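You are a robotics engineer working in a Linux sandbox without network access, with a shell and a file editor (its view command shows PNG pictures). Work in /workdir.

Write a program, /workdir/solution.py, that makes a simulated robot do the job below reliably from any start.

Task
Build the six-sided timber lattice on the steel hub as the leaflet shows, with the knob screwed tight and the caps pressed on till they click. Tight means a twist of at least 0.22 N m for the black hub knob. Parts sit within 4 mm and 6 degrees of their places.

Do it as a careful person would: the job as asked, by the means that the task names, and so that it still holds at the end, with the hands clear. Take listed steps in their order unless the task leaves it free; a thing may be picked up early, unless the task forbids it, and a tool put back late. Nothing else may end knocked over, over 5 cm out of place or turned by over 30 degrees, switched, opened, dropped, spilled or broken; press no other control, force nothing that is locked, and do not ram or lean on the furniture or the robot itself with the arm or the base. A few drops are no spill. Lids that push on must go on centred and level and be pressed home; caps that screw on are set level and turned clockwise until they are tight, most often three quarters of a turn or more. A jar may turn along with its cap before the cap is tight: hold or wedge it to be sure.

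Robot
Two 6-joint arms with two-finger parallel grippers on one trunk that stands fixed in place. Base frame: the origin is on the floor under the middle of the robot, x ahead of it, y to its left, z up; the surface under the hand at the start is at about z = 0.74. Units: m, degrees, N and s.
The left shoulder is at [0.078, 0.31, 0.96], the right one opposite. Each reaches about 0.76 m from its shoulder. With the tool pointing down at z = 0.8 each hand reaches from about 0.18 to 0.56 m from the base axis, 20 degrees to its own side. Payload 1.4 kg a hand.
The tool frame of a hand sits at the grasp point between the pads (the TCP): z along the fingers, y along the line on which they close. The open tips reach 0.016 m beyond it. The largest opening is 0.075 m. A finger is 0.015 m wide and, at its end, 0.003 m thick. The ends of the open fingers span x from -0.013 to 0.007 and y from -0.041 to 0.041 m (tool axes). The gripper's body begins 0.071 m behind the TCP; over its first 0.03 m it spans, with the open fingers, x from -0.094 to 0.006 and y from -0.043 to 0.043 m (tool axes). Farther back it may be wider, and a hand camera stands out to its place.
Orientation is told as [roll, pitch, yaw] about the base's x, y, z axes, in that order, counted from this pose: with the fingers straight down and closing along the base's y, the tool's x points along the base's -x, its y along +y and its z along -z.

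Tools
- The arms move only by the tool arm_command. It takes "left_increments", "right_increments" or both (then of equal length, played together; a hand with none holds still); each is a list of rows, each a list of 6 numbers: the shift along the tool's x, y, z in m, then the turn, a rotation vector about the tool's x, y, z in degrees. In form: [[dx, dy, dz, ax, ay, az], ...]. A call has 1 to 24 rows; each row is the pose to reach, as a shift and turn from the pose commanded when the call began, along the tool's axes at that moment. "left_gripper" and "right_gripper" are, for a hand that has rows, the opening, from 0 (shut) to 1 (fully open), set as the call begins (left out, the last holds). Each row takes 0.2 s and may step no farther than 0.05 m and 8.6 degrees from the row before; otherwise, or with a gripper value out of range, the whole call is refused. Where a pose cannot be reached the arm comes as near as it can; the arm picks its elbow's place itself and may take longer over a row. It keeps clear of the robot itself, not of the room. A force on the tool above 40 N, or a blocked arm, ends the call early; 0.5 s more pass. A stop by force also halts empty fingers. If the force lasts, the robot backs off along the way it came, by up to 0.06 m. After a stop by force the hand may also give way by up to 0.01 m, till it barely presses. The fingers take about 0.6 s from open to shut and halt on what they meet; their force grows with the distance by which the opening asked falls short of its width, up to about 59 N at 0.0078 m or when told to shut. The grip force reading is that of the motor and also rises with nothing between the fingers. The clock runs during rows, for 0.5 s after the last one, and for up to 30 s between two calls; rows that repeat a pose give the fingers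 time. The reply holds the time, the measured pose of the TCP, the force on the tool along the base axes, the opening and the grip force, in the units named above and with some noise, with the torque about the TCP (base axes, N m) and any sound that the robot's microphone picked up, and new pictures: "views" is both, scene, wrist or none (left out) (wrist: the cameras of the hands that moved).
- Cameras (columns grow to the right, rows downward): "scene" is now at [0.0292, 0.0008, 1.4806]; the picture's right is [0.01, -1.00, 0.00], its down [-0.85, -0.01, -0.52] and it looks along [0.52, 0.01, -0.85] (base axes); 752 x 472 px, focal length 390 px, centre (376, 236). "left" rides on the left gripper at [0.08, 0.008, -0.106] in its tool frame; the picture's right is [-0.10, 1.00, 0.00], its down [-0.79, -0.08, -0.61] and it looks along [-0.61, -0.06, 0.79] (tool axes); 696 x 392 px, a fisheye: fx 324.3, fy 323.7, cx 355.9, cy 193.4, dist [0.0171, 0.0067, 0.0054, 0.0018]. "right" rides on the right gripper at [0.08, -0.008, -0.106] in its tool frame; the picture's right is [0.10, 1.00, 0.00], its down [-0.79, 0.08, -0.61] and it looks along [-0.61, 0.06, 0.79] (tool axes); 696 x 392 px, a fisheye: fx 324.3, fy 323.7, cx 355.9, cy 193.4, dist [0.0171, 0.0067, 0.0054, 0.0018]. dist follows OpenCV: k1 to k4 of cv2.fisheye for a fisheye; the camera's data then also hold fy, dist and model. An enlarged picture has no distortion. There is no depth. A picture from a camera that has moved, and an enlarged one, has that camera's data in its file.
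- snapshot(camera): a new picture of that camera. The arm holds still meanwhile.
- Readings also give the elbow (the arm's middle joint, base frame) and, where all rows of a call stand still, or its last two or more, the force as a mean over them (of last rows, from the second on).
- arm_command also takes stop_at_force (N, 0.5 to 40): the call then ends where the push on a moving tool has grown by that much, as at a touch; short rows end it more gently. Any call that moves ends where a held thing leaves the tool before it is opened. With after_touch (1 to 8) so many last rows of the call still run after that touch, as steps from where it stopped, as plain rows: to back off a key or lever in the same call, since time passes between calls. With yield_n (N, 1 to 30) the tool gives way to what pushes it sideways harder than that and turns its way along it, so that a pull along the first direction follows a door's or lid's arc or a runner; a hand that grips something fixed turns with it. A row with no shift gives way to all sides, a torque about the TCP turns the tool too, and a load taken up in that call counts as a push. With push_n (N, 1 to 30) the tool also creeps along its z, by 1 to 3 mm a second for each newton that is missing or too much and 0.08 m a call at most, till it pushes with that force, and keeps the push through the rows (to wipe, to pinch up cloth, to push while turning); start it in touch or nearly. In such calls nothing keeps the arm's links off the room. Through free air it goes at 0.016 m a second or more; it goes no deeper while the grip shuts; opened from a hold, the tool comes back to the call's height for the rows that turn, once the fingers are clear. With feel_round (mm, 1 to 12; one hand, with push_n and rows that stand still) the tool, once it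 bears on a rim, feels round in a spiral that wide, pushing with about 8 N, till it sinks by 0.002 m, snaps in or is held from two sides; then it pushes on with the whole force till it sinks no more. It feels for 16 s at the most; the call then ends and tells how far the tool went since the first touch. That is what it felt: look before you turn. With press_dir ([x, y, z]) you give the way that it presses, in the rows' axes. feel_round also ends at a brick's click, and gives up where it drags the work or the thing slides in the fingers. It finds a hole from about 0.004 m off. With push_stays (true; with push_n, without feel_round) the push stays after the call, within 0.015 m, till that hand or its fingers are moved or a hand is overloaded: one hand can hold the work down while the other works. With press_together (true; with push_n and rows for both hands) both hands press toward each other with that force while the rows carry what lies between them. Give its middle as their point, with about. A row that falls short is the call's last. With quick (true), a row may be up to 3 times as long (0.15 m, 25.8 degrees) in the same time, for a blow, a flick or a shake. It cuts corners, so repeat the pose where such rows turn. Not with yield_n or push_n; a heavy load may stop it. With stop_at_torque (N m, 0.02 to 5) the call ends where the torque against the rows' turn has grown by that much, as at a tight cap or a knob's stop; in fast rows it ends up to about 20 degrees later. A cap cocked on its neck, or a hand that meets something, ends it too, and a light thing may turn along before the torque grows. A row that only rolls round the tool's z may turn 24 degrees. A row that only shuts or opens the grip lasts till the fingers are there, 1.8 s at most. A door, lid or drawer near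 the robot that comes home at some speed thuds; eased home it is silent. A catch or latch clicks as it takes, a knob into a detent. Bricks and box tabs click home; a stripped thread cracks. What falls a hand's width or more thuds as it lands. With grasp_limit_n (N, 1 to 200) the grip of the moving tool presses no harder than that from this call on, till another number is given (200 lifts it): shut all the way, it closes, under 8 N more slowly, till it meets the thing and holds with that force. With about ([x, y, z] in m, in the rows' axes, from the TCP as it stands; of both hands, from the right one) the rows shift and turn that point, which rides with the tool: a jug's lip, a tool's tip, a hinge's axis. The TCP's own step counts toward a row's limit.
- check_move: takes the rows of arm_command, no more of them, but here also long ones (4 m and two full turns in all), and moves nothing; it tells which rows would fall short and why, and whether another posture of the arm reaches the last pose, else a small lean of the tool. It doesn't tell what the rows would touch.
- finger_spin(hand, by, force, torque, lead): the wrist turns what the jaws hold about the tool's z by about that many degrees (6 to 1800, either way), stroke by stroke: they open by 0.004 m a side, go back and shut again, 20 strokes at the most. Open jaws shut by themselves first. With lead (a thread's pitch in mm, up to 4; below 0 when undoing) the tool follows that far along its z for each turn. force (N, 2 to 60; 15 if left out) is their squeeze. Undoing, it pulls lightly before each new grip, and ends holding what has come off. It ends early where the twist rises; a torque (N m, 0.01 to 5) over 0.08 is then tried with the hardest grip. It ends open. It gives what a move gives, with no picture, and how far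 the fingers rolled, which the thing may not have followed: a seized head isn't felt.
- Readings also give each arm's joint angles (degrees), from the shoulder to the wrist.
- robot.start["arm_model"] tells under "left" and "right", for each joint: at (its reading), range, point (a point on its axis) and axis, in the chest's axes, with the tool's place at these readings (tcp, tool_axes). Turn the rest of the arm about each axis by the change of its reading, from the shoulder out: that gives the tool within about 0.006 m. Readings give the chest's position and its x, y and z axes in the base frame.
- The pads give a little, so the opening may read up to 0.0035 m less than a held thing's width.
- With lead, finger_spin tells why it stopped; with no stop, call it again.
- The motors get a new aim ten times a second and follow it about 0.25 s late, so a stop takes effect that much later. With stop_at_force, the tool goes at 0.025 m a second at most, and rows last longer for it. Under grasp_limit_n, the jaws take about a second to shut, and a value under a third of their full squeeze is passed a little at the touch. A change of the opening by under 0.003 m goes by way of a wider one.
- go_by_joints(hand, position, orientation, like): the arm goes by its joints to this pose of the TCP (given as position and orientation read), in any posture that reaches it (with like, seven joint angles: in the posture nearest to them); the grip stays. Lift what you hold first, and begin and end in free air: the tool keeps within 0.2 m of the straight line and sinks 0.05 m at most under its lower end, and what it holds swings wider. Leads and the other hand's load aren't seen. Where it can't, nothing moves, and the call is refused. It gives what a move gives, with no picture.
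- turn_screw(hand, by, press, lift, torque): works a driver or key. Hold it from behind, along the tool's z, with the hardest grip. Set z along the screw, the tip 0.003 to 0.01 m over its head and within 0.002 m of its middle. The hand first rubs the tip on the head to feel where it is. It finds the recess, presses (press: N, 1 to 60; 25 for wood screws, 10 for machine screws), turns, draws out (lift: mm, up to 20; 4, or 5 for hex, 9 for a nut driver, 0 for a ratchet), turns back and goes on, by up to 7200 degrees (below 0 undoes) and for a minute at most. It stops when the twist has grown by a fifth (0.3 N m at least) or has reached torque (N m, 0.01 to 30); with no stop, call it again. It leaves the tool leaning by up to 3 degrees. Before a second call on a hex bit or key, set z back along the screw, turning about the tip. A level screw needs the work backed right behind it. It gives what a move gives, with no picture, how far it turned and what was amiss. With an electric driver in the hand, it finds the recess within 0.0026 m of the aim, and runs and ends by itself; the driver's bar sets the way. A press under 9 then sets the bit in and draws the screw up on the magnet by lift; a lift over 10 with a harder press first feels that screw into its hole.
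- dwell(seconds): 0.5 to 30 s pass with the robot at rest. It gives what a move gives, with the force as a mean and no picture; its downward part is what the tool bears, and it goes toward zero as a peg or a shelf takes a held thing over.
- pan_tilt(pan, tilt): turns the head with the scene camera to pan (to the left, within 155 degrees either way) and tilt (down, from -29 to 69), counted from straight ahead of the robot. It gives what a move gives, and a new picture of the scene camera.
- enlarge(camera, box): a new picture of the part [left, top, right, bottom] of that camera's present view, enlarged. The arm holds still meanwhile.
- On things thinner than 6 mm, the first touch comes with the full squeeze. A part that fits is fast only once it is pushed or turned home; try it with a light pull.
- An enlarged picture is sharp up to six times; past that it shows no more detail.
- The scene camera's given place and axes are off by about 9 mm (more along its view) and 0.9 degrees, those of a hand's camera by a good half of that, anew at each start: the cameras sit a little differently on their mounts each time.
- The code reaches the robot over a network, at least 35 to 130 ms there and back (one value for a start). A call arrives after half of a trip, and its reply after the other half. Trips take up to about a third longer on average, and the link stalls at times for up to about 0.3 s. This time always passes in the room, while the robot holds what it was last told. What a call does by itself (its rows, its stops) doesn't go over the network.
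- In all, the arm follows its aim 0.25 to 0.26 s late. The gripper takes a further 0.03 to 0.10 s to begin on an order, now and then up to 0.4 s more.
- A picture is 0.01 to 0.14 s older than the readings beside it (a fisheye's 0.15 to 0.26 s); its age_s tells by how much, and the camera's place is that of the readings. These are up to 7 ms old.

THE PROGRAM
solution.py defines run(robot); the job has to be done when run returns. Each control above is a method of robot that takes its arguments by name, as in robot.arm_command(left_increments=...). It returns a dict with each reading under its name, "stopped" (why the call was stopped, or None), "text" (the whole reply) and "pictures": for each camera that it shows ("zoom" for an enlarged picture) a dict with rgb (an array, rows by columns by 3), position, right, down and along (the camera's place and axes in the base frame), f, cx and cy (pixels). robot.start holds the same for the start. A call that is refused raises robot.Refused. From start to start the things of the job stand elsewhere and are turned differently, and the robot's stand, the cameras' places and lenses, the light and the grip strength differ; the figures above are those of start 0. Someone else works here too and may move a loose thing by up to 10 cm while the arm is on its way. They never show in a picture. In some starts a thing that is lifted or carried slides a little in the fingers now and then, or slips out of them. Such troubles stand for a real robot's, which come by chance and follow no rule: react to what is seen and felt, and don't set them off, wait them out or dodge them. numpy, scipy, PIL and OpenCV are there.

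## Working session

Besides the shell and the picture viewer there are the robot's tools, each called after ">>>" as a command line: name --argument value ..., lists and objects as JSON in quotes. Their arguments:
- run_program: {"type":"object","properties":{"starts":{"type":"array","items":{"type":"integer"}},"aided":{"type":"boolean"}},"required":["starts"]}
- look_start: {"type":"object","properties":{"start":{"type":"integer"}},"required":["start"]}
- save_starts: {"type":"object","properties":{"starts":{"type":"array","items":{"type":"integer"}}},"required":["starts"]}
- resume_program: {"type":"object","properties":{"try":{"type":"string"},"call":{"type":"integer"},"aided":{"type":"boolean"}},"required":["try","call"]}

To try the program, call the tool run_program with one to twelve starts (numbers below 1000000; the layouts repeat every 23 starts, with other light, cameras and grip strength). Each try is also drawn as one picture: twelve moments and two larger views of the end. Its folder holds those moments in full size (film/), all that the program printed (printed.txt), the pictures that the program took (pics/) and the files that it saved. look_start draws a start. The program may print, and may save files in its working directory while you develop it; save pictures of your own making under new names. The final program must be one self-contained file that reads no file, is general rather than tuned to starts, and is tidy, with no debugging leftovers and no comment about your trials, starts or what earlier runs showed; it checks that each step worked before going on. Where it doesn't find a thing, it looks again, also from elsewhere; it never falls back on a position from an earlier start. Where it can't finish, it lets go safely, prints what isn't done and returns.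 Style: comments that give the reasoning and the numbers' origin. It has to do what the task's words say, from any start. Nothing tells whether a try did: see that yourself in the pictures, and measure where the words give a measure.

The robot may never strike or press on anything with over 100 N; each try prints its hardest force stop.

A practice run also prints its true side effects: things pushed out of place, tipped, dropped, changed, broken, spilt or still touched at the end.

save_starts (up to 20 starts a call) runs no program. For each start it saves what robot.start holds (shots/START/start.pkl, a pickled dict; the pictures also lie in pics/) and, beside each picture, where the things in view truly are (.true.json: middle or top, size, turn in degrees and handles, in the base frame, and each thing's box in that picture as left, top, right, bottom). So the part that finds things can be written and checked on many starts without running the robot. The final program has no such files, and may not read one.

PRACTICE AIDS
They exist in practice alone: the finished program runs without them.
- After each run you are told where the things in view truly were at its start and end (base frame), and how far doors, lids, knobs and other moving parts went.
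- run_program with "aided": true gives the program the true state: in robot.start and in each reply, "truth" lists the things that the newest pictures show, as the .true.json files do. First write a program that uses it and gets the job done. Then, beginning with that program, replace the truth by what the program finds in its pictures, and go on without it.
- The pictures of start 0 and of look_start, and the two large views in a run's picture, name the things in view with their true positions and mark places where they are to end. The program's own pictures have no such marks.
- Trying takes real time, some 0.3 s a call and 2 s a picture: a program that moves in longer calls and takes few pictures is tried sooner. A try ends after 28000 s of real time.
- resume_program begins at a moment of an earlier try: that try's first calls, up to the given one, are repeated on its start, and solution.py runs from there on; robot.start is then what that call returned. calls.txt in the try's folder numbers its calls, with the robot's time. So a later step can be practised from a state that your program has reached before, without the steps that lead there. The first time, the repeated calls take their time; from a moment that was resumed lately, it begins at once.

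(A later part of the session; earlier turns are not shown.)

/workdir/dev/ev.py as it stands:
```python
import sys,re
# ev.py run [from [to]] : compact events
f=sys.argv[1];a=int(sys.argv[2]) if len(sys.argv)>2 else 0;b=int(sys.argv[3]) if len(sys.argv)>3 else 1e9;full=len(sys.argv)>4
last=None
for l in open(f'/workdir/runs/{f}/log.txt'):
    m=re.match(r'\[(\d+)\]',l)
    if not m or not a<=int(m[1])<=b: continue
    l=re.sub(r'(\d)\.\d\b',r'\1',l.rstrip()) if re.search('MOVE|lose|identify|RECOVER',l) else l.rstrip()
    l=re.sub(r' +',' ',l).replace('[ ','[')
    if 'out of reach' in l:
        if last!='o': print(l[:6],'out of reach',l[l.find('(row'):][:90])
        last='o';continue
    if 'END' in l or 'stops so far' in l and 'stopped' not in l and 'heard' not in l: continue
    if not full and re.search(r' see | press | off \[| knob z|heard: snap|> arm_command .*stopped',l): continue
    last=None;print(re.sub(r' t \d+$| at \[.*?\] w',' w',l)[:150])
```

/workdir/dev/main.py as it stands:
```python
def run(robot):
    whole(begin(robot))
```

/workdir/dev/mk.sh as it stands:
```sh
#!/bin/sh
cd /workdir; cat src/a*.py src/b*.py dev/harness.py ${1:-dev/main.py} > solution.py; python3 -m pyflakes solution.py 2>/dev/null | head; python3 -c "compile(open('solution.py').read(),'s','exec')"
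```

```bash
grep -v END /tmp/f2.txt | tail -12 | cut -c1-250; grep -v END /tmp/f1.txt | tail -3 | cut -c1-250;  grep -c SETBACK /tmp/f1.txt /tmp/f2.txt
```

```text
[626] ROUND step 5 missing [] hub [386.2  99.5  20.0] skews [-0.9 -0.9 -0.9 -0.9 -0.9 -0.9]
[626] MOVE rake lath 10 left to [277.3 237.2] from [344.5 217.8 740.0] lean 0 tilt 0 at [ 0.0 26.0 18.0] w 0 cost 1.2 t 1431.9000000000024
[627]   > arm_command 
[628]   > arm_command 
[629]   > arm_command 
[630]   > arm_command 
[630]   lose lath 10 [344.5 217.8 740.0]
[631]   > arm_command 
[632]   > arm_command 
[633]   > arm_command 
[634]   > arm_command 
calls 634 t 1455.7000000000025 cpu 194 MB 161 seated 12 skews [-0.9 -0.9 -0.9 -0.9 -0.9 -0.9] ['a knob seems to be over 4 mm off its place', "a lath of step 5 isn't mounted", "a cap of step 6 isn't mounted"]
[685]   > arm_command 
[685] ROUND step None missing [] hub [381.2 -48.4 -20.1] skews [-0.9 -0.9 -0.9 -0.9 -0.9 -0.9]
calls 685 t 1382.1999999999969 cpu 105 MB 153 seated 19 skews [-0.9 -0.9 -0.9 -0.9 -0.9 -0.9] ['a knob seems to be over 4 mm off its place']
/tmp/f1.txt:6
/tmp/f2.txt:3
```

```bash
cd /workdir; sh dev/mk.sh; cp -r src /tmp/src_b033
```

```text
(no output)
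```

>>> run_program --starts '[46,47,48,49,50,51,52,53,54,55,56,57]'

```text
start 46: the program ran to its end; ended at 1757 s after 743 calls; force stops 0; side effects: none; picture: runs/033_start46/film.png
truly, at the start (base frame, m): steel hub middle [0.461, -0.095, 0.76], turned -84.0 degrees; dark spoke middle [0.339, 0.239, 0.77], turned -99.0 degrees; dark spoke middle [0.431, 0.28, 0.77], turned -78.0 degrees; dark spoke middle [0.593, 0.428, 0.77], turned 87.0 degrees; dark spoke middle [0.518, 0.06, 0.77], turned 179.0 degrees; dark spoke middle [0.819, 0.215, 0.77], turned -145.0 degrees; dark spoke middle [0.457, 0.43, 0.77], turned -129.0 degrees; pale lath middle [0.427, -0.362, 0.745], turned -74.0 degrees; pale lath middle [0.672, -0.326, 0.745], turned -44.0 degrees; pale lath middle [0.371, -0.559, 0.745], turned 112.0 degrees; pale lath middle [0.575, -0.443, 0.745], turned -168.0 degrees; pale lath middle [0.412, -0.202, 0.745], turned -174.0 degrees; pale lath middle [0.619, -0.131, 0.745], turned 39.0 degrees; orange pin cap middle [0.362, 0.443, 0.748], turned -111.0 degrees; orange pin cap middle [0.366, 0.363, 0.748], turned -169.0 degrees; orange pin cap middle [0.722, 0.274, 0.748], turned -153.0 degrees
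truly, at the end (base frame, m): steel hub middle [0.429, 0.041, 0.761], turned -46.0 degrees; dark spoke middle [0.34, 0.017, 0.77], turned -164.0 degrees; dark spoke middle [0.519, 0.065, 0.77], turned 16.0 degrees; dark spoke middle [0.495, -0.026, 0.77], turned -45.0 degrees; dark spoke middle [0.404, -0.049, 0.77], turned -105.0 degrees; dark spoke middle [0.454, 0.131, 0.77], turned 76.0 degrees; dark spoke middle [0.364, 0.107, 0.77], turned 135.0 degrees; pale lath middle [0.34, -0.048, 0.773], turned -45.0 degrees; pale lath middle [0.461, -0.081, 0.785], turned 15.0 degrees; pale lath middle [0.308, 0.073, 0.785], turned -105.0 degrees; pale lath middle [0.397, 0.162, 0.774], turned -165.0 degrees; pale lath middle [0.518, 0.13, 0.785], turned 135.0 degrees; pale lath middle [0.55, 0.008, 0.774], turned 75.0 degrees; orange pin cap middle [0.29, 0.003, 0.799], turned 173.0 degrees; orange pin cap middle [0.327, 0.143, 0.799], turned -170.0 degrees; orange pin cap middle [0.569, 0.079, 0.799], turned 150.0 degrees
calls 743 t 1757.2 cpu 295 MB 483 seated 19 skews [1.6 1.3 1.6 1.0 1.2 1.6] []

start 47: the program ran to its end; ended at 1565 s after 657 calls; force stops 0; side effects: none; picture: runs/033_start47/film.png
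truly, at the start (base frame, m): steel hub middle [0.37, 0.112, 0.76], turned 160.0 degrees; dark spoke middle [0.385, 0.256, 0.77], turned -11.0 degrees; dark spoke middle [0.325, 0.432, 0.77], turned 86.0 degrees; dark spoke middle [0.708, 0.408, 0.77], turned 179.0 degrees; dark spoke middle [0.405, 0.368, 0.77], turned -117.0 degrees; dark spoke middle [0.547, 0.32, 0.77], turned 17.0 degrees; dark spoke middle [0.595, 0.507, 0.77], turned 70.0 degrees; pale lath middle [0.552, 0.0, 0.745], turned 176.0 degrees; pale lath middle [0.275, -0.127, 0.745], turned -97.0 degrees; pale lath middle [0.359, -0.079, 0.745], turned -96.0 degrees; pale lath middle [0.421, -0.167, 0.745], turned -93.0 degrees; pale lath middle [0.562, -0.165, 0.745], turned -138.0 degrees; pale lath middle [0.58, -0.325, 0.745], turned 172.0 degrees; orange pin cap middle [0.277, 0.594, 0.748], turned -1.0 degrees; orange pin cap middle [0.23, 0.353, 0.748], turned 93.0 degrees; orange pin cap middle [0.33, 0.583, 0.748], turned 102.0 degrees
truly, at the end (base frame, m): steel hub middle [0.378, -0.038, 0.761], turned 98.0 degrees; dark spoke middle [0.305, -0.096, 0.77], turned -142.0 degrees; dark spoke middle [0.451, 0.02, 0.77], turned 39.0 degrees; dark spoke middle [0.364, 0.053, 0.77], turned 99.0 degrees; dark spoke middle [0.292, -0.004, 0.77], turned 159.0 degrees; dark spoke middle [0.392, -0.13, 0.77], turned -81.0 degrees; dark spoke middle [0.465, -0.072, 0.77], turned -20.0 degrees; pale lath middle [0.424, 0.079, 0.784], turned -21.0 degrees; pale lath middle [0.3, 0.06, 0.773], turned -141.0 degrees; pale lath middle [0.332, -0.155, 0.773], turned 159.0 degrees; pale lath middle [0.502, -0.018, 0.773], turned -81.0 degrees; pale lath middle [0.457, -0.136, 0.784], turned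 -141.0 degrees; pale lath middle [0.254, -0.056, 0.784], turned -82.0 degrees; orange pin cap middle [0.491, 0.053, 0.799], turned -98.0 degrees; orange pin cap middle [0.244, 0.015, 0.799], turned 85.0 degrees; orange pin cap middle [0.265, -0.128, 0.799], turned -9.0 degrees
Setback: a cap isn't where it was.
calls 657 t 1564.5 cpu 243 MB 239 seated 19 skews [1.5 1.4 0.8 0.8 0.7 1.1] []

start 48: the program ran to its end; ended at 1696 s after 731 calls; force stops 0; side effects: none; picture: runs/033_start48/film.png
truly, at the start (base frame, m): steel hub middle [0.511, 0.044, 0.76], turned -1.0 degrees; dark spoke middle [0.365, 0.483, 0.77], turned 39.0 degrees; dark spoke middle [0.255, 0.065, 0.77], turned 66.0 degrees; dark spoke middle [0.519, 0.47, 0.77], turned 56.0 degrees; dark spoke middle [0.753, 0.257, 0.77], turned 106.0 degrees; dark spoke middle [0.41, 0.289, 0.77], turned -47.0 degrees; dark spoke middle [0.288, 0.258, 0.77], turned 77.0 degrees; pale lath middle [0.269, -0.312, 0.745], turned -98.0 degrees; pale lath middle [0.363, -0.162, 0.745], turned 116.0 degrees; pale lath middle [0.509, -0.178, 0.745], turned -99.0 degrees; pale lath middle [0.236, -0.112, 0.745], turned -90.0 degrees; pale lath middle [0.563, -0.395, 0.745], turned 30.0 degrees; pale lath middle [0.426, -0.358, 0.745], turned -103.0 degrees; orange pin cap middle [0.23, 0.225, 0.748], turned -50.0 degrees; orange pin cap middle [0.23, 0.164, 0.748], turned -88.0 degrees; orange pin cap middle [0.55, 0.264, 0.748], turned 103.0 degrees
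truly, at the end (base frame, m): steel hub middle [0.354, -0.025, 0.761], turned -12.0 degrees; dark spoke middle [0.415, 0.045, 0.77], turned 50.0 degrees; dark spoke middle [0.445, -0.043, 0.77], turned -11.0 degrees; dark spoke middle [0.383, -0.113, 0.77], turned -71.0 degrees; dark spoke middle [0.263, -0.007, 0.77], turned 169.0 degrees; dark spoke middle [0.292, -0.095, 0.77], turned -131.0 degrees; dark spoke middle [0.324, 0.063, 0.77], turned 109.0 degrees; pale lath middle [0.448, -0.108, 0.785], turned -131.0 degrees; pale lath middle [0.329, -0.148, 0.774], turned 169.0 degrees; pale lath middle [0.378, 0.098, 0.785], turned 169.0 degrees; pale lath middle [0.235, -0.066, 0.785], turned -71.0 degrees; pale lath middle [0.472, 0.016, 0.773], turned 109.0 degrees; pale lath middle [0.26, 0.058, 0.774], turned -131.0 degrees; orange pin cap middle [0.307, 0.112, 0.799], turned -17.0 degrees; orange pin cap middle [0.496, -0.053, 0.799], turned -116.0 degrees; orange pin cap middle [0.258, -0.134, 0.799], turned 32.0 degrees
Setback: the right arm fell short.
Setback: the right arm fell short.
calls 731 t 1695.9 cpu 286 MB 251 seated 19 skews [1.0 1.4 1.1 1.3 1.2 0.9] []

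start 49: the program ran to its end; ended at 1784 s after 738 calls; force stops 0; side effects: none; picture: runs/033_start49/film.png
truly, at the start (base frame, m): steel hub middle [0.433, 0.226, 0.76], turned -9.0 degrees; dark spoke middle [0.25, 0.382, 0.77], turned -78.0 degrees; dark spoke middle [0.326, 0.486, 0.77], turned 82.0 degrees; dark spoke middle [0.258, 0.133, 0.77], turned 98.0 degrees; dark spoke middle [0.476, 0.38, 0.77], turned 96.0 degrees; dark spoke middle [0.572, 0.146, 0.77], turned -107.0 degrees; dark spoke middle [0.538, 0.609, 0.77], turned -133.0 degrees; pale lath middle [0.424, -0.022, 0.745], turned 98.0 degrees; pale lath middle [0.328, -0.183, 0.745], turned 90.0 degrees; pale lath middle [0.399, -0.223, 0.745], turned -92.0 degrees; pale lath middle [0.301, -0.009, 0.745], turned 155.0 degrees; pale lath middle [0.545, -0.041, 0.745], turned 149.0 degrees; pale lath middle [0.523, -0.183, 0.745], turned -7.0 degrees; orange pin cap middle [0.334, 0.305, 0.748], turned 164.0 degrees; orange pin cap middle [0.562, 0.449, 0.748], turned -63.0 degrees; orange pin cap middle [0.481, 0.487, 0.748], turned 28.0 degrees
truly, at the end (base frame, m): steel hub middle [0.387, 0.102, 0.761], turned -42.0 degrees; dark spoke middle [0.298, 0.073, 0.77], turned -161.0 degrees; dark spoke middle [0.456, 0.041, 0.77], turned -41.0 degrees; dark spoke middle [0.405, 0.193, 0.77], turned 79.0 degrees; dark spoke middle [0.474, 0.132, 0.77], turned 19.0 degrees; dark spoke middle [0.368, 0.011, 0.77], turned -101.0 degrees; dark spoke middle [0.317, 0.164, 0.77], turned 139.0 degrees; pale lath middle [0.51, 0.079, 0.785], turned -101.0 degrees; pale lath middle [0.304, 0.008, 0.785], turned 139.0 degrees; pale lath middle [0.428, -0.016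, 0.774], turned -161.0 degrees; pale lath middle [0.469, 0.197, 0.773], turned 139.0 degrees; pale lath middle [0.346, 0.222, 0.785], turned -161.0 degrees; pale lath middle [0.264, 0.127, 0.774], turned 79.0 degrees; orange pin cap middle [0.249, 0.056, 0.799], turned 107.0 degrees; orange pin cap middle [0.496, 0.007, 0.799], turned -103.0 degrees; orange pin cap middle [0.359, -0.04, 0.799], turned -43.0 degrees
Setback: the lath isn't seen in the fingers.
Setback: a lath isn't where it was.
Setback: no part for step 5 can be taken.
Setback: no part for step 5 can be taken.
calls 738 t 1783.7 cpu 292 MB 250 seated 19 skews [0.8 0.7 0.2 0.5 0.9 1.0] []

start 50: the program ran to its end; ended at 1726 s after 712 calls; force stops 0; side effects: none; picture: runs/033_start50/film.png
truly, at the start (base frame, m): steel hub middle [0.511, 0.047, 0.76], turned -18.0 degrees; dark spoke middle [0.476, 0.547, 0.77], turned -65.0 degrees; dark spoke middle [0.559, 0.208, 0.77], turned -136.0 degrees; dark spoke middle [0.411, 0.393, 0.77], turned -26.0 degrees; dark spoke middle [0.444, 0.308, 0.77], turned -179.0 degrees; dark spoke middle [0.67, -0.035, 0.77], turned -89.0 degrees; dark spoke middle [0.726, 0.369, 0.77], turned -150.0 degrees; pale lath middle [0.368, -0.025, 0.745], turned 96.0 degrees; pale lath middle [0.459, -0.316, 0.745], turned -74.0 degrees; pale lath middle [0.444, -0.119, 0.745], turned -82.0 degrees; pale lath middle [0.546, -0.476, 0.745], turned -105.0 degrees; pale lath middle [0.563, -0.284, 0.745], turned -91.0 degrees; pale lath middle [0.675, -0.26, 0.745], turned -123.0 degrees; orange pin cap middle [0.557, 0.346, 0.748], turned 35.0 degrees; orange pin cap middle [0.526, 0.397, 0.748], turned -38.0 degrees; orange pin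 cap middle [0.583, 0.431, 0.748], turned 119.0 degrees
truly, at the end (base frame, m): steel hub middle [0.426, 0.037, 0.761], turned -45.0 degrees; dark spoke middle [0.336, 0.011, 0.77], turned -163.0 degrees; dark spoke middle [0.359, 0.102, 0.77], turned 136.0 degrees; dark spoke middle [0.402, -0.053, 0.77], turned -104.0 degrees; dark spoke middle [0.448, 0.127, 0.77], turned 76.0 degrees; dark spoke middle [0.492, -0.027, 0.77], turned -44.0 degrees; dark spoke middle [0.515, 0.063, 0.77], turned 17.0 degrees; pale lath middle [0.39, 0.157, 0.785], turned 16.0 degrees; pale lath middle [0.46, -0.083, 0.774], turned 16.0 degrees; pale lath middle [0.512, 0.128, 0.774], turned 136.0 degrees; pale lath middle [0.338, -0.054, 0.785], turned -44.0 degrees; pale lath middle [0.304, 0.067, 0.773], turned 76.0 degrees; pale lath middle [0.548, 0.007, 0.785], turned -104.0 degrees; orange pin cap middle [0.321, 0.138, 0.799], turned 5.0 degrees; orange pin cap middle [0.46, 0.178, 0.799], turned -53.0 degrees; orange pin cap middle [0.39, -0.104, 0.799], turned 45.0 degrees
Setback: a lath isn't where it was.
calls 712 t 1725.7 cpu 274 MB 253 seated 19 skews [1.0 0.7 0.9 1.1 0.5 0.9] []

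start 51: the program ran to its end; ended at 1587 s after 683 calls; force stops 0; side effects: none; picture: runs/033_start51/film.png
truly, at the start (base frame, m): steel hub middle [0.267, 0.1, 0.76], turned -39.0 degrees; dark spoke middle [0.288, 0.416, 0.77], turned -83.0 degrees; dark spoke middle [0.474, 0.548, 0.77], turned 124.0 degrees; dark spoke middle [0.352, 0.712, 0.77], turned -4.0 degrees; dark spoke middle [0.275, 0.275, 0.77], turned -162.0 degrees; dark spoke middle [0.535, 0.72, 0.77], turned 147.0 degrees; dark spoke middle [0.429, 0.229, 0.77], turned -147.0 degrees; pale lath middle [0.389, -0.286, 0.745], turned 8.0 degrees; pale lath middle [0.386, 0.061, 0.745], turned -91.0 degrees; pale lath middle [0.442, -0.218, 0.745], turned 0.0 degrees; pale lath middle [0.43, -0.005, 0.745], turned -90.0 degrees; pale lath middle [0.531, 0.246, 0.745], turned 90.0 degrees; pale lath middle [0.563, -0.097, 0.745], turned -153.0 degrees; orange pin cap middle [0.312, 0.558, 0.748], turned -138.0 degrees; orange pin cap middle [0.242, 0.556, 0.748], turned 146.0 degrees; orange pin cap middle [0.356, 0.519, 0.748], turned 24.0 degrees
truly, at the end (base frame, m): steel hub middle [0.367, 0.065, 0.761], turned -32.0 degrees; dark spoke middle [0.286, 0.019, 0.77], turned -150.0 degrees; dark spoke middle [0.366, -0.028, 0.77], turned -90.0 degrees; dark spoke middle [0.447, 0.018, 0.77], turned -30.0 degrees; dark spoke middle [0.368, 0.158, 0.77], turned 90.0 degrees; dark spoke middle [0.448, 0.111, 0.77], turned 30.0 degrees; dark spoke middle [0.287, 0.113, 0.77], turned 150.0 degrees; pale lath middle [0.303, -0.043, 0.785], turned -30.0 degrees; pale lath middle [0.305, 0.174, 0.785], turned 29.0 degrees; pale lath middle [0.242, 0.066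, 0.773], turned 89.0 degrees; pale lath middle [0.431, 0.173, 0.774], turned -30.0 degrees; pale lath middle [0.493, 0.064, 0.785], turned 89.0 degrees; pale lath middle [0.429, -0.044, 0.774], turned -150.0 degrees; orange pin cap middle [0.493, 0.137, 0.799], turned 145.0 degrees; orange pin cap middle [0.368, 0.21, 0.799], turned 69.0 degrees; orange pin cap middle [0.242, 0.139, 0.799], turned -83.0 degrees
calls 683 t 1587.0 cpu 244 MB 272 seated 19 skews [1.5 1.3 1.4 1.7 1.4 1.4] []

start 52: the program ran to its end; ended at 1565 s after 689 calls; force stops 0; side effects: none; picture: runs/033_start52/film.png
truly, at the start (base frame, m): steel hub middle [0.415, 0.12, 0.76], turned -90.0 degrees; dark spoke middle [0.308, 0.382, 0.77], turned 115.0 degrees; dark spoke middle [0.28, 0.118, 0.77], turned -2.0 degrees; dark spoke middle [0.629, 0.513, 0.77], turned 143.0 degrees; dark spoke middle [0.353, 0.553, 0.77], turned 129.0 degrees; dark spoke middle [0.559, 0.186, 0.77], turned -21.0 degrees; dark spoke middle [0.656, 0.413, 0.77], turned -10.0 degrees; pale lath middle [0.235, -0.151, 0.745], turned -87.0 degrees; pale lath middle [0.384, -0.175, 0.745], turned -168.0 degrees; pale lath middle [0.375, -0.383, 0.745], turned -89.0 degrees; pale lath middle [0.438, -0.071, 0.745], turned -1.0 degrees; pale lath middle [0.673, -0.221, 0.745], turned 74.0 degrees; pale lath middle [0.579, -0.19, 0.745], turned -77.0 degrees; orange pin cap middle [0.235, 0.247, 0.748], turned -142.0 degrees; orange pin cap middle [0.514, 0.393, 0.748], turned 94.0 degrees; orange pin cap middle [0.544, 0.661, 0.748], turned -58.0 degrees
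truly, at the end (base frame, m): steel hub middle [0.418, 0.057, 0.761], turned -111.0 degrees; dark spoke middle [0.359, 0.129, 0.77], turned 130.0 degrees; dark spoke middle [0.386, -0.03, 0.77], turned -110.0 degrees; dark spoke middle [0.451, 0.144, 0.77], turned 70.0 degrees; dark spoke middle [0.327, 0.042, 0.77], turned -170.0 degrees; dark spoke middle [0.51, 0.072, 0.77], turned 10.0 degrees; dark spoke middle [0.477, -0.015, 0.77], turned -50.0 degrees; pale lath middle [0.515, 0.137, 0.774], turned -50.0 degrees; pale lath middle [0.536, 0.014, 0.785], turned -110.0 degrees; pale lath middle [0.3, 0.101, 0.774], turned 70.0 degrees; pale lath middle [0.397, 0.181, 0.785], turned 10.0 degrees; pale lath middle [0.322, -0.023, 0.785], turned 130.0 degrees; pale lath middle [0.44, -0.067, 0.773], turned -170.0 degrees; orange pin cap middle [0.468, 0.193, 0.799], turned -90.0 degrees; orange pin cap middle [0.369, -0.079, 0.799], turned 26.0 degrees; orange pin cap middle [0.511, -0.055, 0.799], turned -95.0 degrees
calls 689 t 1564.4 cpu 239 MB 265 seated 19 skews [1.0 1.0 1.0 1.4 1.8 1.1] []

start 53: the program ran to its end; ended at 1777 s after 748 calls; force stops 0; side effects: none; picture: runs/033_start53/film.png
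truly, at the start (base frame, m): steel hub middle [0.455, 0.138, 0.76], turned 96.0 degrees; dark spoke middle [0.326, 0.309, 0.77], turned -127.0 degrees; dark spoke middle [0.301, 0.564, 0.77], turned -64.0 degrees; dark spoke middle [0.303, 0.157, 0.77], turned -59.0 degrees; dark spoke middle [0.435, 0.567, 0.77], turned 48.0 degrees; dark spoke middle [0.656, 0.511, 0.77], turned 67.0 degrees; dark spoke middle [0.53, 0.311, 0.77], turned -102.0 degrees; pale lath middle [0.357, -0.083, 0.745], turned 102.0 degrees; pale lath middle [0.443, -0.309, 0.745], turned -12.0 degrees; pale lath middle [0.471, -0.153, 0.745], turned 84.0 degrees; pale lath middle [0.703, -0.143, 0.745], turned -175.0 degrees; pale lath middle [0.56, -0.174, 0.745], turned -89.0 degrees; pale lath middle [0.535, 0.039, 0.745], turned -173.0 degrees; orange pin cap middle [0.408, 0.659, 0.748], turned 117.0 degrees; orange pin cap middle [0.409, 0.368, 0.748], turned -40.0 degrees; orange pin cap middle [0.566, 0.556, 0.748], turned 7.0 degrees
truly, at the end (base frame, m): steel hub middle [0.374, 0.042, 0.761], turned 79.0 degrees; dark spoke middle [0.303, 0.103, 0.77], turned 140.0 degrees; dark spoke middle [0.286, 0.012, 0.77], turned -161.0 degrees; dark spoke middle [0.356, -0.049, 0.77], turned -101.0 degrees; dark spoke middle [0.444, -0.018, 0.77], turned -40.0 degrees; dark spoke middle [0.461, 0.074, 0.77], turned 21.0 degrees; dark spoke middle [0.39, 0.134, 0.77], turned 80.0 degrees; pale lath middle [0.291, -0.053, 0.784], turned 139.0 degrees; pale lath middle [0.25, 0.066, 0.773], turned 80.0 degrees; pale lath middle [0.415, -0.076, 0.773], turned 20.0 degrees; pale lath middle [0.497, 0.02, 0.784], turned -100.0 degrees; pale lath middle [0.331, 0.161, 0.784], turned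 -160.0 degrees; pale lath middle [0.454, 0.139, 0.773], turned 140.0 degrees; orange pin cap middle [0.263, 0.136, 0.799], turned 32.0 degrees; orange pin cap middle [0.399, 0.185, 0.799], turned -82.0 degrees; orange pin cap middle [0.51, 0.092, 0.799], turned -49.0 degrees
Setback: a lath isn't where it was.
calls 748 t 1776.6 cpu 280 MB 250 seated 19 skews [1.6 1.1 0.8 0.3 0.2 0.8] []

start 54: the program ran to its end; ended at 1551 s after 690 calls; force stops 0; side effects: none; picture: runs/033_start54/film.png
truly, at the start (base frame, m): steel hub middle [0.453, 0.02, 0.76], turned -126.0 degrees; dark spoke middle [0.317, 0.045, 0.77], turned 75.0 degrees; dark spoke middle [0.578, 0.343, 0.77], turned 17.0 degrees; dark spoke middle [0.427, 0.213, 0.77], turned -97.0 degrees; dark spoke middle [0.366, 0.286, 0.77], turned 84.0 degrees; dark spoke middle [0.551, 0.12, 0.77], turned 0.0 degrees; dark spoke middle [0.567, 0.241, 0.77], turned 17.0 degrees; pale lath middle [0.501, -0.395, 0.745], turned -22.0 degrees; pale lath middle [0.304, -0.386, 0.745], turned -93.0 degrees; pale lath middle [0.35, -0.202, 0.745], turned -136.0 degrees; pale lath middle [0.486, -0.189, 0.745], turned -84.0 degrees; pale lath middle [0.582, -0.207, 0.745], turned 63.0 degrees; pale lath middle [0.717, -0.426, 0.745], turned 117.0 degrees; orange pin cap middle [0.441, 0.361, 0.748], turned -35.0 degrees; orange pin cap middle [0.293, 0.351, 0.748], turned -131.0 degrees; orange pin cap middle [0.34, 0.447, 0.748], turned -104.0 degrees
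truly, at the end (base frame, m): steel hub middle [0.374, 0.078, 0.761], turned -102.0 degrees; dark spoke middle [0.305, 0.14, 0.77], turned 139.0 degrees; dark spoke middle [0.463, 0.107, 0.77], turned 19.0 degrees; dark spoke middle [0.393, 0.169, 0.77], turned 79.0 degrees; dark spoke middle [0.287, 0.049, 0.77], turned -161.0 degrees; dark spoke middle [0.356, -0.013, 0.77], turned -101.0 degrees; dark spoke middle [0.444, 0.016, 0.77], turned -41.0 degrees; pale lath middle [0.498, 0.053, 0.774], turned 79.0 degrees; pale lath middle [0.292, -0.016, 0.773], turned 138.0 degrees; pale lath middle [0.415, -0.041, 0.785], turned -162.0 degrees; pale lath middle [0.251, 0.103, 0.785], turned -101.0 degrees; pale lath middle [0.335, 0.197, 0.774], turned 18.0 degrees; pale lath middle [0.458, 0.172, 0.785], turned 138.0 degrees; orange pin cap middle [0.512, 0.123, 0.799], turned -78.0 degrees; orange pin cap middle [0.266, 0.174, 0.799], turned -158.0 degrees; orange pin cap middle [0.345, -0.064, 0.799], turned -175.0 degrees
calls 690 t 1551.4 cpu 252 MB 248 seated 19 skews [0.8 1.0 1.1 1.2 1.0 1.1] []

start 55: the program ran to its end; ended at 1821 s after 756 calls; force stops 0; side effects: none; picture: runs/033_start55/film.png
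truly, at the start (base frame, m): steel hub middle [0.446, -0.272, 0.76], turned -99.0 degrees; dark spoke middle [0.285, 0.202, 0.77], turned 101.0 degrees; dark spoke middle [0.517, -0.13, 0.77], turned -165.0 degrees; dark spoke middle [0.428, 0.114, 0.77], turned 99.0 degrees; dark spoke middle [0.519, 0.271, 0.77], turned -127.0 degrees; dark spoke middle [0.756, 0.307, 0.77], turned -62.0 degrees; dark spoke middle [0.574, -0.001, 0.77], turned 36.0 degrees; pale lath middle [0.548, -0.459, 0.745], turned -85.0 degrees; pale lath middle [0.628, -0.419, 0.745], turned 91.0 degrees; pale lath middle [0.328, -0.156, 0.745], turned -104.0 degrees; pale lath middle [0.482, -0.488, 0.745], turned -91.0 degrees; pale lath middle [0.381, -0.438, 0.745], turned 108.0 degrees; pale lath middle [0.625, -0.214, 0.745], turned -96.0 degrees; orange pin cap middle [0.529, 0.08, 0.748], turned -94.0 degrees; orange pin cap middle [0.324, 0.0, 0.748], turned 150.0 degrees; orange pin cap middle [0.435, 0.241, 0.748], turned -1.0 degrees
truly, at the end (base frame, m): steel hub middle [0.37, -0.058, 0.761], turned -71.0 degrees; dark spoke middle [0.462, -0.075, 0.77], turned -10.0 degrees; dark spoke middle [0.31, -0.128, 0.77], turned -130.0 degrees; dark spoke middle [0.279, -0.041, 0.77], turned 170.0 degrees; dark spoke middle [0.34, 0.03, 0.77], turned 110.0 degrees; dark spoke middle [0.402, -0.145, 0.77], turned -69.0 degrees; dark spoke middle [0.431, 0.013, 0.77], turned 50.0 degrees; pale lath middle [0.253, -0.1, 0.774], turned 109.0 degrees; pale lath middle [0.489, -0.015, 0.785], turned -70.0 degrees; pale lath middle [0.393, 0.066, 0.773], turned 170.0 degrees; pale lath middle [0.275, 0.024, 0.785], turned 49.0 degrees; pale lath middle [0.467, -0.139, 0.774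], turned -130.0 degrees; pale lath middle [0.348, -0.181, 0.785], turned -10.0 degrees; orange pin cap middle [0.464, 0.053, 0.799], turned -104.0 degrees; orange pin cap middle [0.42, -0.194, 0.799], turned 124.0 degrees; orange pin cap middle [0.228, -0.031, 0.799], turned -57.0 degrees
calls 756 t 1820.6 cpu 302 MB 541 seated 19 skews [1.4 0.8 0.7 1.1 1.8 1.5] []

start 56: the program ran to its end; ended at 1700 s after 746 calls; force stops 0; side effects: none; picture: runs/033_start56/film.png
truly, at the start (base frame, m): steel hub middle [0.517, 0.082, 0.76], turned 87.0 degrees; dark spoke middle [0.291, 0.262, 0.77], turned -85.0 degrees; dark spoke middle [0.372, 0.303, 0.77], turned 103.0 degrees; dark spoke middle [0.504, 0.494, 0.77], turned -27.0 degrees; dark spoke middle [0.719, 0.432, 0.77], turned 91.0 degrees; dark spoke middle [0.497, 0.301, 0.77], turned 29.0 degrees; dark spoke middle [0.637, 0.248, 0.77], turned 83.0 degrees; pale lath middle [0.389, -0.047, 0.745], turned 71.0 degrees; pale lath middle [0.315, -0.256, 0.745], turned 98.0 degrees; pale lath middle [0.579, -0.125, 0.745], turned -64.0 degrees; pale lath middle [0.309, 0.016, 0.745], turned 88.0 degrees; pale lath middle [0.47, -0.289, 0.745], turned -144.0 degrees; pale lath middle [0.67, -0.327, 0.745], turned 117.0 degrees; orange pin cap middle [0.371, 0.155, 0.748], turned -110.0 degrees; orange pin cap middle [0.456, 0.181, 0.748], turned -157.0 degrees; orange pin cap middle [0.345, 0.458, 0.748], turned 111.0 degrees
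truly, at the end (base frame, m): steel hub middle [0.373, -0.062, 0.761], turned 38.0 degrees; dark spoke middle [0.301, -0.12, 0.77], turned -140.0 degrees; dark spoke middle [0.359, 0.03, 0.77], turned 99.0 degrees; dark spoke middle [0.388, -0.154, 0.77], turned -80.0 degrees; dark spoke middle [0.46, -0.096, 0.77], turned -21.0 degrees; dark spoke middle [0.445, -0.003, 0.77], turned 40.0 degrees; dark spoke middle [0.287, -0.029, 0.77], turned 160.0 degrees; pale lath middle [0.452, -0.159, 0.785], turned 39.0 degrees; pale lath middle [0.294, 0.035, 0.774], turned 39.0 degrees; pale lath middle [0.418, 0.055, 0.785], turned -21.0 degrees; pale lath middle [0.249, -0.082, 0.785], turned 99.0 degrees; pale lath middle [0.328, -0.179, 0.774], turned 159.0 degrees; pale lath middle [0.497, -0.042, 0.773], turned -81.0 degrees; orange pin cap middle [0.508, -0.114, 0.799], turned -117.0 degrees; orange pin cap middle [0.35, 0.081, 0.799], turned -179.0 degrees; orange pin cap middle [0.261, -0.153, 0.799], turned 13.0 degrees
calls 746 t 1699.5 cpu 257 MB 253 seated 19 skews [1.4 1.7 1.4 2.0 1.7 1.9] []

start 57: the program ran to its end; ended at 1685 s after 715 calls; force stops 0; side effects: none; picture: runs/033_start57/film.png
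truly, at the start (base frame, m): steel hub middle [0.561, -0.091, 0.76], turned -166.0 degrees; dark spoke middle [0.233, 0.186, 0.77], turned 106.0 degrees; dark spoke middle [0.432, 0.219, 0.77], turned -92.0 degrees; dark spoke middle [0.366, 0.356, 0.77], turned -95.0 degrees; dark spoke middle [0.299, 0.478, 0.77], turned -70.0 degrees; dark spoke middle [0.508, 0.12, 0.77], turned -107.0 degrees; dark spoke middle [0.544, 0.324, 0.77], turned 35.0 degrees; pale lath middle [0.304, -0.334, 0.745], turned 124.0 degrees; pale lath middle [0.36, -0.123, 0.745], turned -6.0 degrees; pale lath middle [0.324, 0.016, 0.745], turned 170.0 degrees; pale lath middle [0.638, -0.332, 0.745], turned 79.0 degrees; pale lath middle [0.51, -0.318, 0.745], turned -90.0 degrees; pale lath middle [0.581, -0.294, 0.745], turned -90.0 degrees; orange pin cap middle [0.429, 0.462, 0.748], turned -122.0 degrees; orange pin cap middle [0.534, 0.408, 0.748], turned 116.0 degrees; orange pin cap middle [0.305, 0.345, 0.748], turned -28.0 degrees
truly, at the end (base frame, m): steel hub middle [0.362, 0.097, 0.761], turned -162.0 degrees; dark spoke middle [0.274, 0.068, 0.77], turned -161.0 degrees; dark spoke middle [0.45, 0.127, 0.77], turned 20.0 degrees; dark spoke middle [0.292, 0.158, 0.77], turned 139.0 degrees; dark spoke middle [0.38, 0.188, 0.77], turned 80.0 degrees; dark spoke middle [0.344, 0.006, 0.77], turned -100.0 degrees; dark spoke middle [0.432, 0.036, 0.77], turned -41.0 degrees; pale lath middle [0.403, -0.022, 0.773], turned -161.0 degrees; pale lath middle [0.444, 0.192, 0.774], turned -41.0 degrees; pale lath middle [0.321, 0.216, 0.785], turned -161.0 degrees; pale lath middle [0.485, 0.073, 0.785], turned 79.0 degrees; pale lath middle [0.28, 0.003, 0.785],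 turned -41.0 degrees; pale lath middle [0.239, 0.122, 0.774], turned -101.0 degrees; orange pin cap middle [0.389, 0.239, 0.799], turned -164.0 degrees; orange pin cap middle [0.499, 0.145, 0.799], turned 60.0 degrees; orange pin cap middle [0.253, 0.192, 0.799], turned -70.0 degrees
Setback: the left arm was stopped: stopped in row 1 (left hand): the held thing left the tool; the commanded pose is now the measured one.
Setback: the left arm was stopped: stopped in row 13 (left hand): the held thing left the tool; the commanded pose is now the measured one.
calls 715 t 1684.7 cpu 271 MB 255 seated 19 skews [1.8 1.6 1.1 1.1 1.6 1.3] []
```

```bash
cd /workdir; for s in 46 47 48 49 50 51 52 53 54 55 56 57; do echo -n "$s: "; grep "knob z" runs/033_start$s/log.txt | tail -1 | cut -c1-230; grep -h heard runs/033_start$s/log.txt | sed 's/.*heard: //' | tr '\n' ' '; echo; done; python3 dev/ev.py 033_start48 | cut -c1-170 | grep -B3 -A5 SETBACK
```

```text
46: [455]   knob z 27.9 stroke 180 twist 1.00 [-5  4 15 10  9  9 16  6  7  8 17  9 12 14  9 28 33 51 46 51 58] F [-0.4 -0.5 27.0] hub [427.0  40.5  80.3]
snap snap snap snap snap snap 
47: [382]   knob z 28.2 stroke 180 twist 1.00 [ 0  7  6  1  5  7 11 10 14 73] F [ 3.9 -4.5 26.9] hub [370.6 -41.4 -20.5]
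snap snap snap snap snap snap 
48: [449]   knob z 27.8 stroke 180 twist 1.00 [ 5 11 16 19 17 16 20 12 17 17 11 17 12 17 10 17 11 19 19 25 25 20 31 38 43 46 49 56] F [-3.7  1.5 28.3] hub [369.6 -20.6 -10.4]
snap snap snap snap snap snap 
49: [408]   knob z 28.3 stroke 180 twist 1.00 [ 8  8  8  6  9  5  4  5  9  1  6  6  9  7  5  4  8  8  7  9 12 41 55 50] F [ 0.7 -0.7 27.1] hub [384.1  99.9  19.5]
snap snap snap snap snap snap 
50: [443]   knob z 28.3 stroke 180 twist 1.00 [ 4 12  8 11  7  9  7  3  7 10  3  4  6  5  3  7  1 12 12 15 45 43 42 52 56] F [ 0.1 -2.0 26.3] hub [427.3  40.5  20.5]
snap snap snap snap snap snap 
51: [423]   knob z 28.2 stroke 185 twist 1.00 [ 7 13  9  9  9  9 15  8 10 12  7  1  7 10  8 13  6  8 17 27 30 23 26 28 42 51 55] F [ 0.6 -1.0 28.1] hub [369.2  58.5  30.1]
snap snap snap snap snap snap 
52: [429]   knob z 27.5 stroke 180 twist 1.00 [-3  4  4  9 10  7 12  9  7  6 10  8 11 10  9 16  7  9 13  6 16 15 11 19 20 17 21 30 26 42 44 54 65] F [-0.6 -1.5 26.2] hub [416.0  39.6   9.1]
snap snap snap snap snap snap 
53: [455]   knob z 27.7 stroke 180 twist 1.00 [-5 15  8  6  9  9 13 10 15 17 31 54 83] F [-2.8 -2.8 25.2] hub [372.6  39.5  19.3]
snap snap snap snap snap snap 
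54: [415]   knob z 28.2 stroke 185 twist 1.00 [ 4  3  2  3  2  8  8  6  7  8  6  7  0  8 13 13 10 14 15 13 16 22 23 27 35 49 47 54] F [ 2.4 -3.4 25.5] hub [375.9  78.4  79.2]
snap snap snap snap snap snap 
55: [505]   knob z 27.6 stroke 180 twist 1.00 [ 9 12  0  7 13  8 10 10 17 15 16 17 18 25 29 27 26 33 50 49 54] F [ 0.6  0.1 25.6] hub [374.1 -59.7  49.6]
snap snap snap snap snap snap 
56: [480]   knob z 28.0 stroke 180 twist 1.00 [-5  6 12  9  8 13 12 19 18 25 23 29 34 45 48 55] F [ 0.1  0.4 26.1] hub [374.6 -59.2 -20.7]
snap snap snap snap snap snap 
57: [437]   knob z 28.1 stroke 185 twist 1.00 [ 8 10 13  9 10  9 11  9 10  9  4  4  3  1  6  5  7  5  1 16 14 16 12 23 28 34 40 39 45 52 60] F [ 3.3 -2.0 26.9] hub [367.2  97.9  20.0]
snap snap snap snap snap snap 
[522] MOVE mount lath 8 right seat 5 from [286 -307 740] lean 0 tilt 0 w 24 cost 0 w
[543] MOVE mount lath 9 right seat 3 from [276 -497 740] lean 0 tilt 24 w 24 cost 1 w
[547]  out of reach (row 4: the arm would meet the robot's body; short by 0.004 m and 0.0 degrees)
[547] SETBACK the right arm fell short
[547] RECOVER lath held False op 36 at [276 -497 740]
[553] ROUND step 5 missing [] hub [369.6 -20.1 -11.8] skews [1.2 0.9 1.0 1.2 1.1 1.0]
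[553] MOVE mount lath 9 right seat 3 from [276 -497 740] lean 0 tilt 12 w 24 cost 1 w
[556]  out of reach (row 5: the arm would meet the robot's body; short by 0.009 m and 0.0 degrees)
[556] SETBACK the right arm fell short
[556] RECOVER lath held False op 35 at [276 -497 740]
[562] ROUND step 5 missing [] hub [369.6 -20.1 -11.8] skews [1.2 0.9 1.0 1.2 1.1 1.0]
[562] MOVE mount lath 10 right seat 1 from [530 -264 740] lean 0 tilt 24 w 24 cost 1 w
[581] MOVE mount lath 9 right seat 3 from [276 -497 740] lean 0 tilt 24 w 24 cost 2 w
[604] ROUND step 6 missing [] hub [369.6 -20.1 -11.9] skews [1.3 1.0 1.1 1.2 1.3 1.1]
```

```bash
cd /workdir; python3 dev/ev.py 033_start49 | cut -c1-170 | grep -B3 -A8 SETBACK; echo =======; python3 dev/ev.py 033_start57 | cut -c1-170 | grep -B2 -A7 SETBACK
```

```text
[484] MOVE mount lath 12 left seat 1 from [414 535 740] lean 0 tilt 0 w 24 cost 0 w
[501] MOVE mount lath 9 right seat 3 from [328 -185 740] lean 0 tilt 0 w 24 cost 0 w
[521] MOVE mount lath 13 left seat 5 from [235 576 740] lean 0 tilt 12 w 24 cost 1 w
[530] SETBACK the lath isn't seen in the fingers
[530] RECOVER lath held True op 23 at [505 74 848]
[541] ROUND step 5 missing [] hub [384.6 100.2 18.7] skews [0.8 0.7 0.2 0.4 1.0 1.0]
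[541] MOVE mount lath 13 left seat 5 from [266 359 740] lean 0 tilt 0 w 24 cost 2 w
[542] lose lath 13 [266 359 740]
[542] identify left lath False [224 315 740]
[542] identify left lath False [248 340 766]
[542] SETBACK a lath isn't where it was
[542] RECOVER lath held False op 36 at [266 359 740]
[549] identify scene lath False [226 316 740]
[549] SETBACK the left hand has no clear way
[552] identify left lath False [230 317 740]
[553] identify left lath False [225 336 766]
[553] SETBACK a joint of the left arm is at its end
[553] SETBACK the left hand has no clear way
[553] SETBACK a joint of the left arm is at its end
[560] ROUND step 5 missing [(13, 'lath')] hub [384.8 100.0 18.6] skews [0.8 0.7 0.1 0.5 0.9 1.0]
[560] SETBACK no part for step 5 can be taken
[564] identify scene lath False [226 316 740]
[564] SETBACK the left hand has no clear way
[566] identify left lath False [231 315 740]
[567] identify left lath False [236 350 766]
[567] SETBACK the left hand has no clear way
[567] SETBACK the left hand has no clear way
[571] identify right lath False [263 364 740]
[572] identify right lath False [269 300 766]
[581] ROUND step 5 missing [(13, 'lath')] hub [384.5 100.3 18.6] skews [0.8 0.7 0.1 0.5 0.9 1.0]
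[581] SETBACK no part for step 5 can be taken
[585] identify scene lath False [226 316 740]
[586] identify left lath False [264 358 740]
[586] identify left lath True [215 304 766] [210 299 744 -1 3 46]
[586] ROUND step 5 missing [] hub [384.7 100.3 18.7] skews [0.8 0.6 0.1 0.5 0.9 1.0]
[586] MOVE carry lath 13 left to [237 346] from [210 299 744] lean 4 tilt 26 w 24 cost 2 w
[596] MOVE mount lath 13 left seat 5 from [234 344 740] lean 0 tilt 12 w 24 cost 1 w
[620] ROUND step 6 missing [] hub [384.6 100.1 18.7] skews [0.9 0.6 0.1 0.5 0.9 1.0]
[620] MOVE mount cap 14 left seat 3 from [331 302 740] lean 0 tilt 0 w 19 cost 1 w
=======
[108] MOVE mount spoke 2 left seat 3 from [238 186 740] lean 0 tilt 0 w 22 cost 0 w
[131] MOVE mount spoke 5 left seat 4 from [437 221 740] lean 0 tilt 0 w 22 cost 0 w
[138] SETBACK the left arm was stopped: stopped in row 1 (left hand): the held thing left the tool; the commanded pose is now the measured one
[138] RECOVER spoke held True op 0 at [439 220 770]
[139] lose spoke 5 [439 220 770]
[146] identify scene spoke True [434 223 740] [435 223 740 -0 -0 -91]
[146] ROUND step 2 missing [] hub [368.3 99.3 20.4] skews [-1.3]
[146] MOVE mount spoke 1 left seat 2 from [370 357 740] lean 0 tilt 0 w 22 cost 0 w
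[164] MOVE mount spoke 4 left seat 4 from [514 122 740] lean 0 tilt 0 w 22 cost 0 w
[183] MOVE mount spoke 5 left seat 0 from [435 223 740] lean 0 tilt 12 w 22 cost 1 w
[203] MOVE mount spoke 6 left seat 5 from [549 326 740] lean 0 tilt 12 w 22 cost 0 w
[224] MOVE mount spoke 3 left seat 1 from [303 480 740] lean 0 tilt 0 w 22 cost 0 w
[231] SETBACK the left arm was stopped: stopped in row 13 (left hand): the held thing left the tool; the commanded pose is now the measured one
[231] RECOVER spoke held True op 0 at [328 404 781]
[232] lose spoke 3 [328 404 781]
[238] identify scene spoke True [323 434 740] [323 433 740 -0 -0 -104]
[238] ROUND step 2 missing [] hub [368.5 99.5 20.4] skews [-0.5 -0.6 -1.3 -1.1 -0.8]
[238] MOVE mount spoke 3 left seat 1 from [323 433 740] lean 0 tilt 24 w 22 cost 1 w
[261] ROUND step 3 missing [] hub [368.5 99.4 20.5] skews [-0.7 -0.9 -0.6 -1.3 -1.2 -0.9]
[261] MOVE mount knob 7 right seat 0 from [427 -245 740] lean 0 tilt 0 w 41 cost 1 w
```

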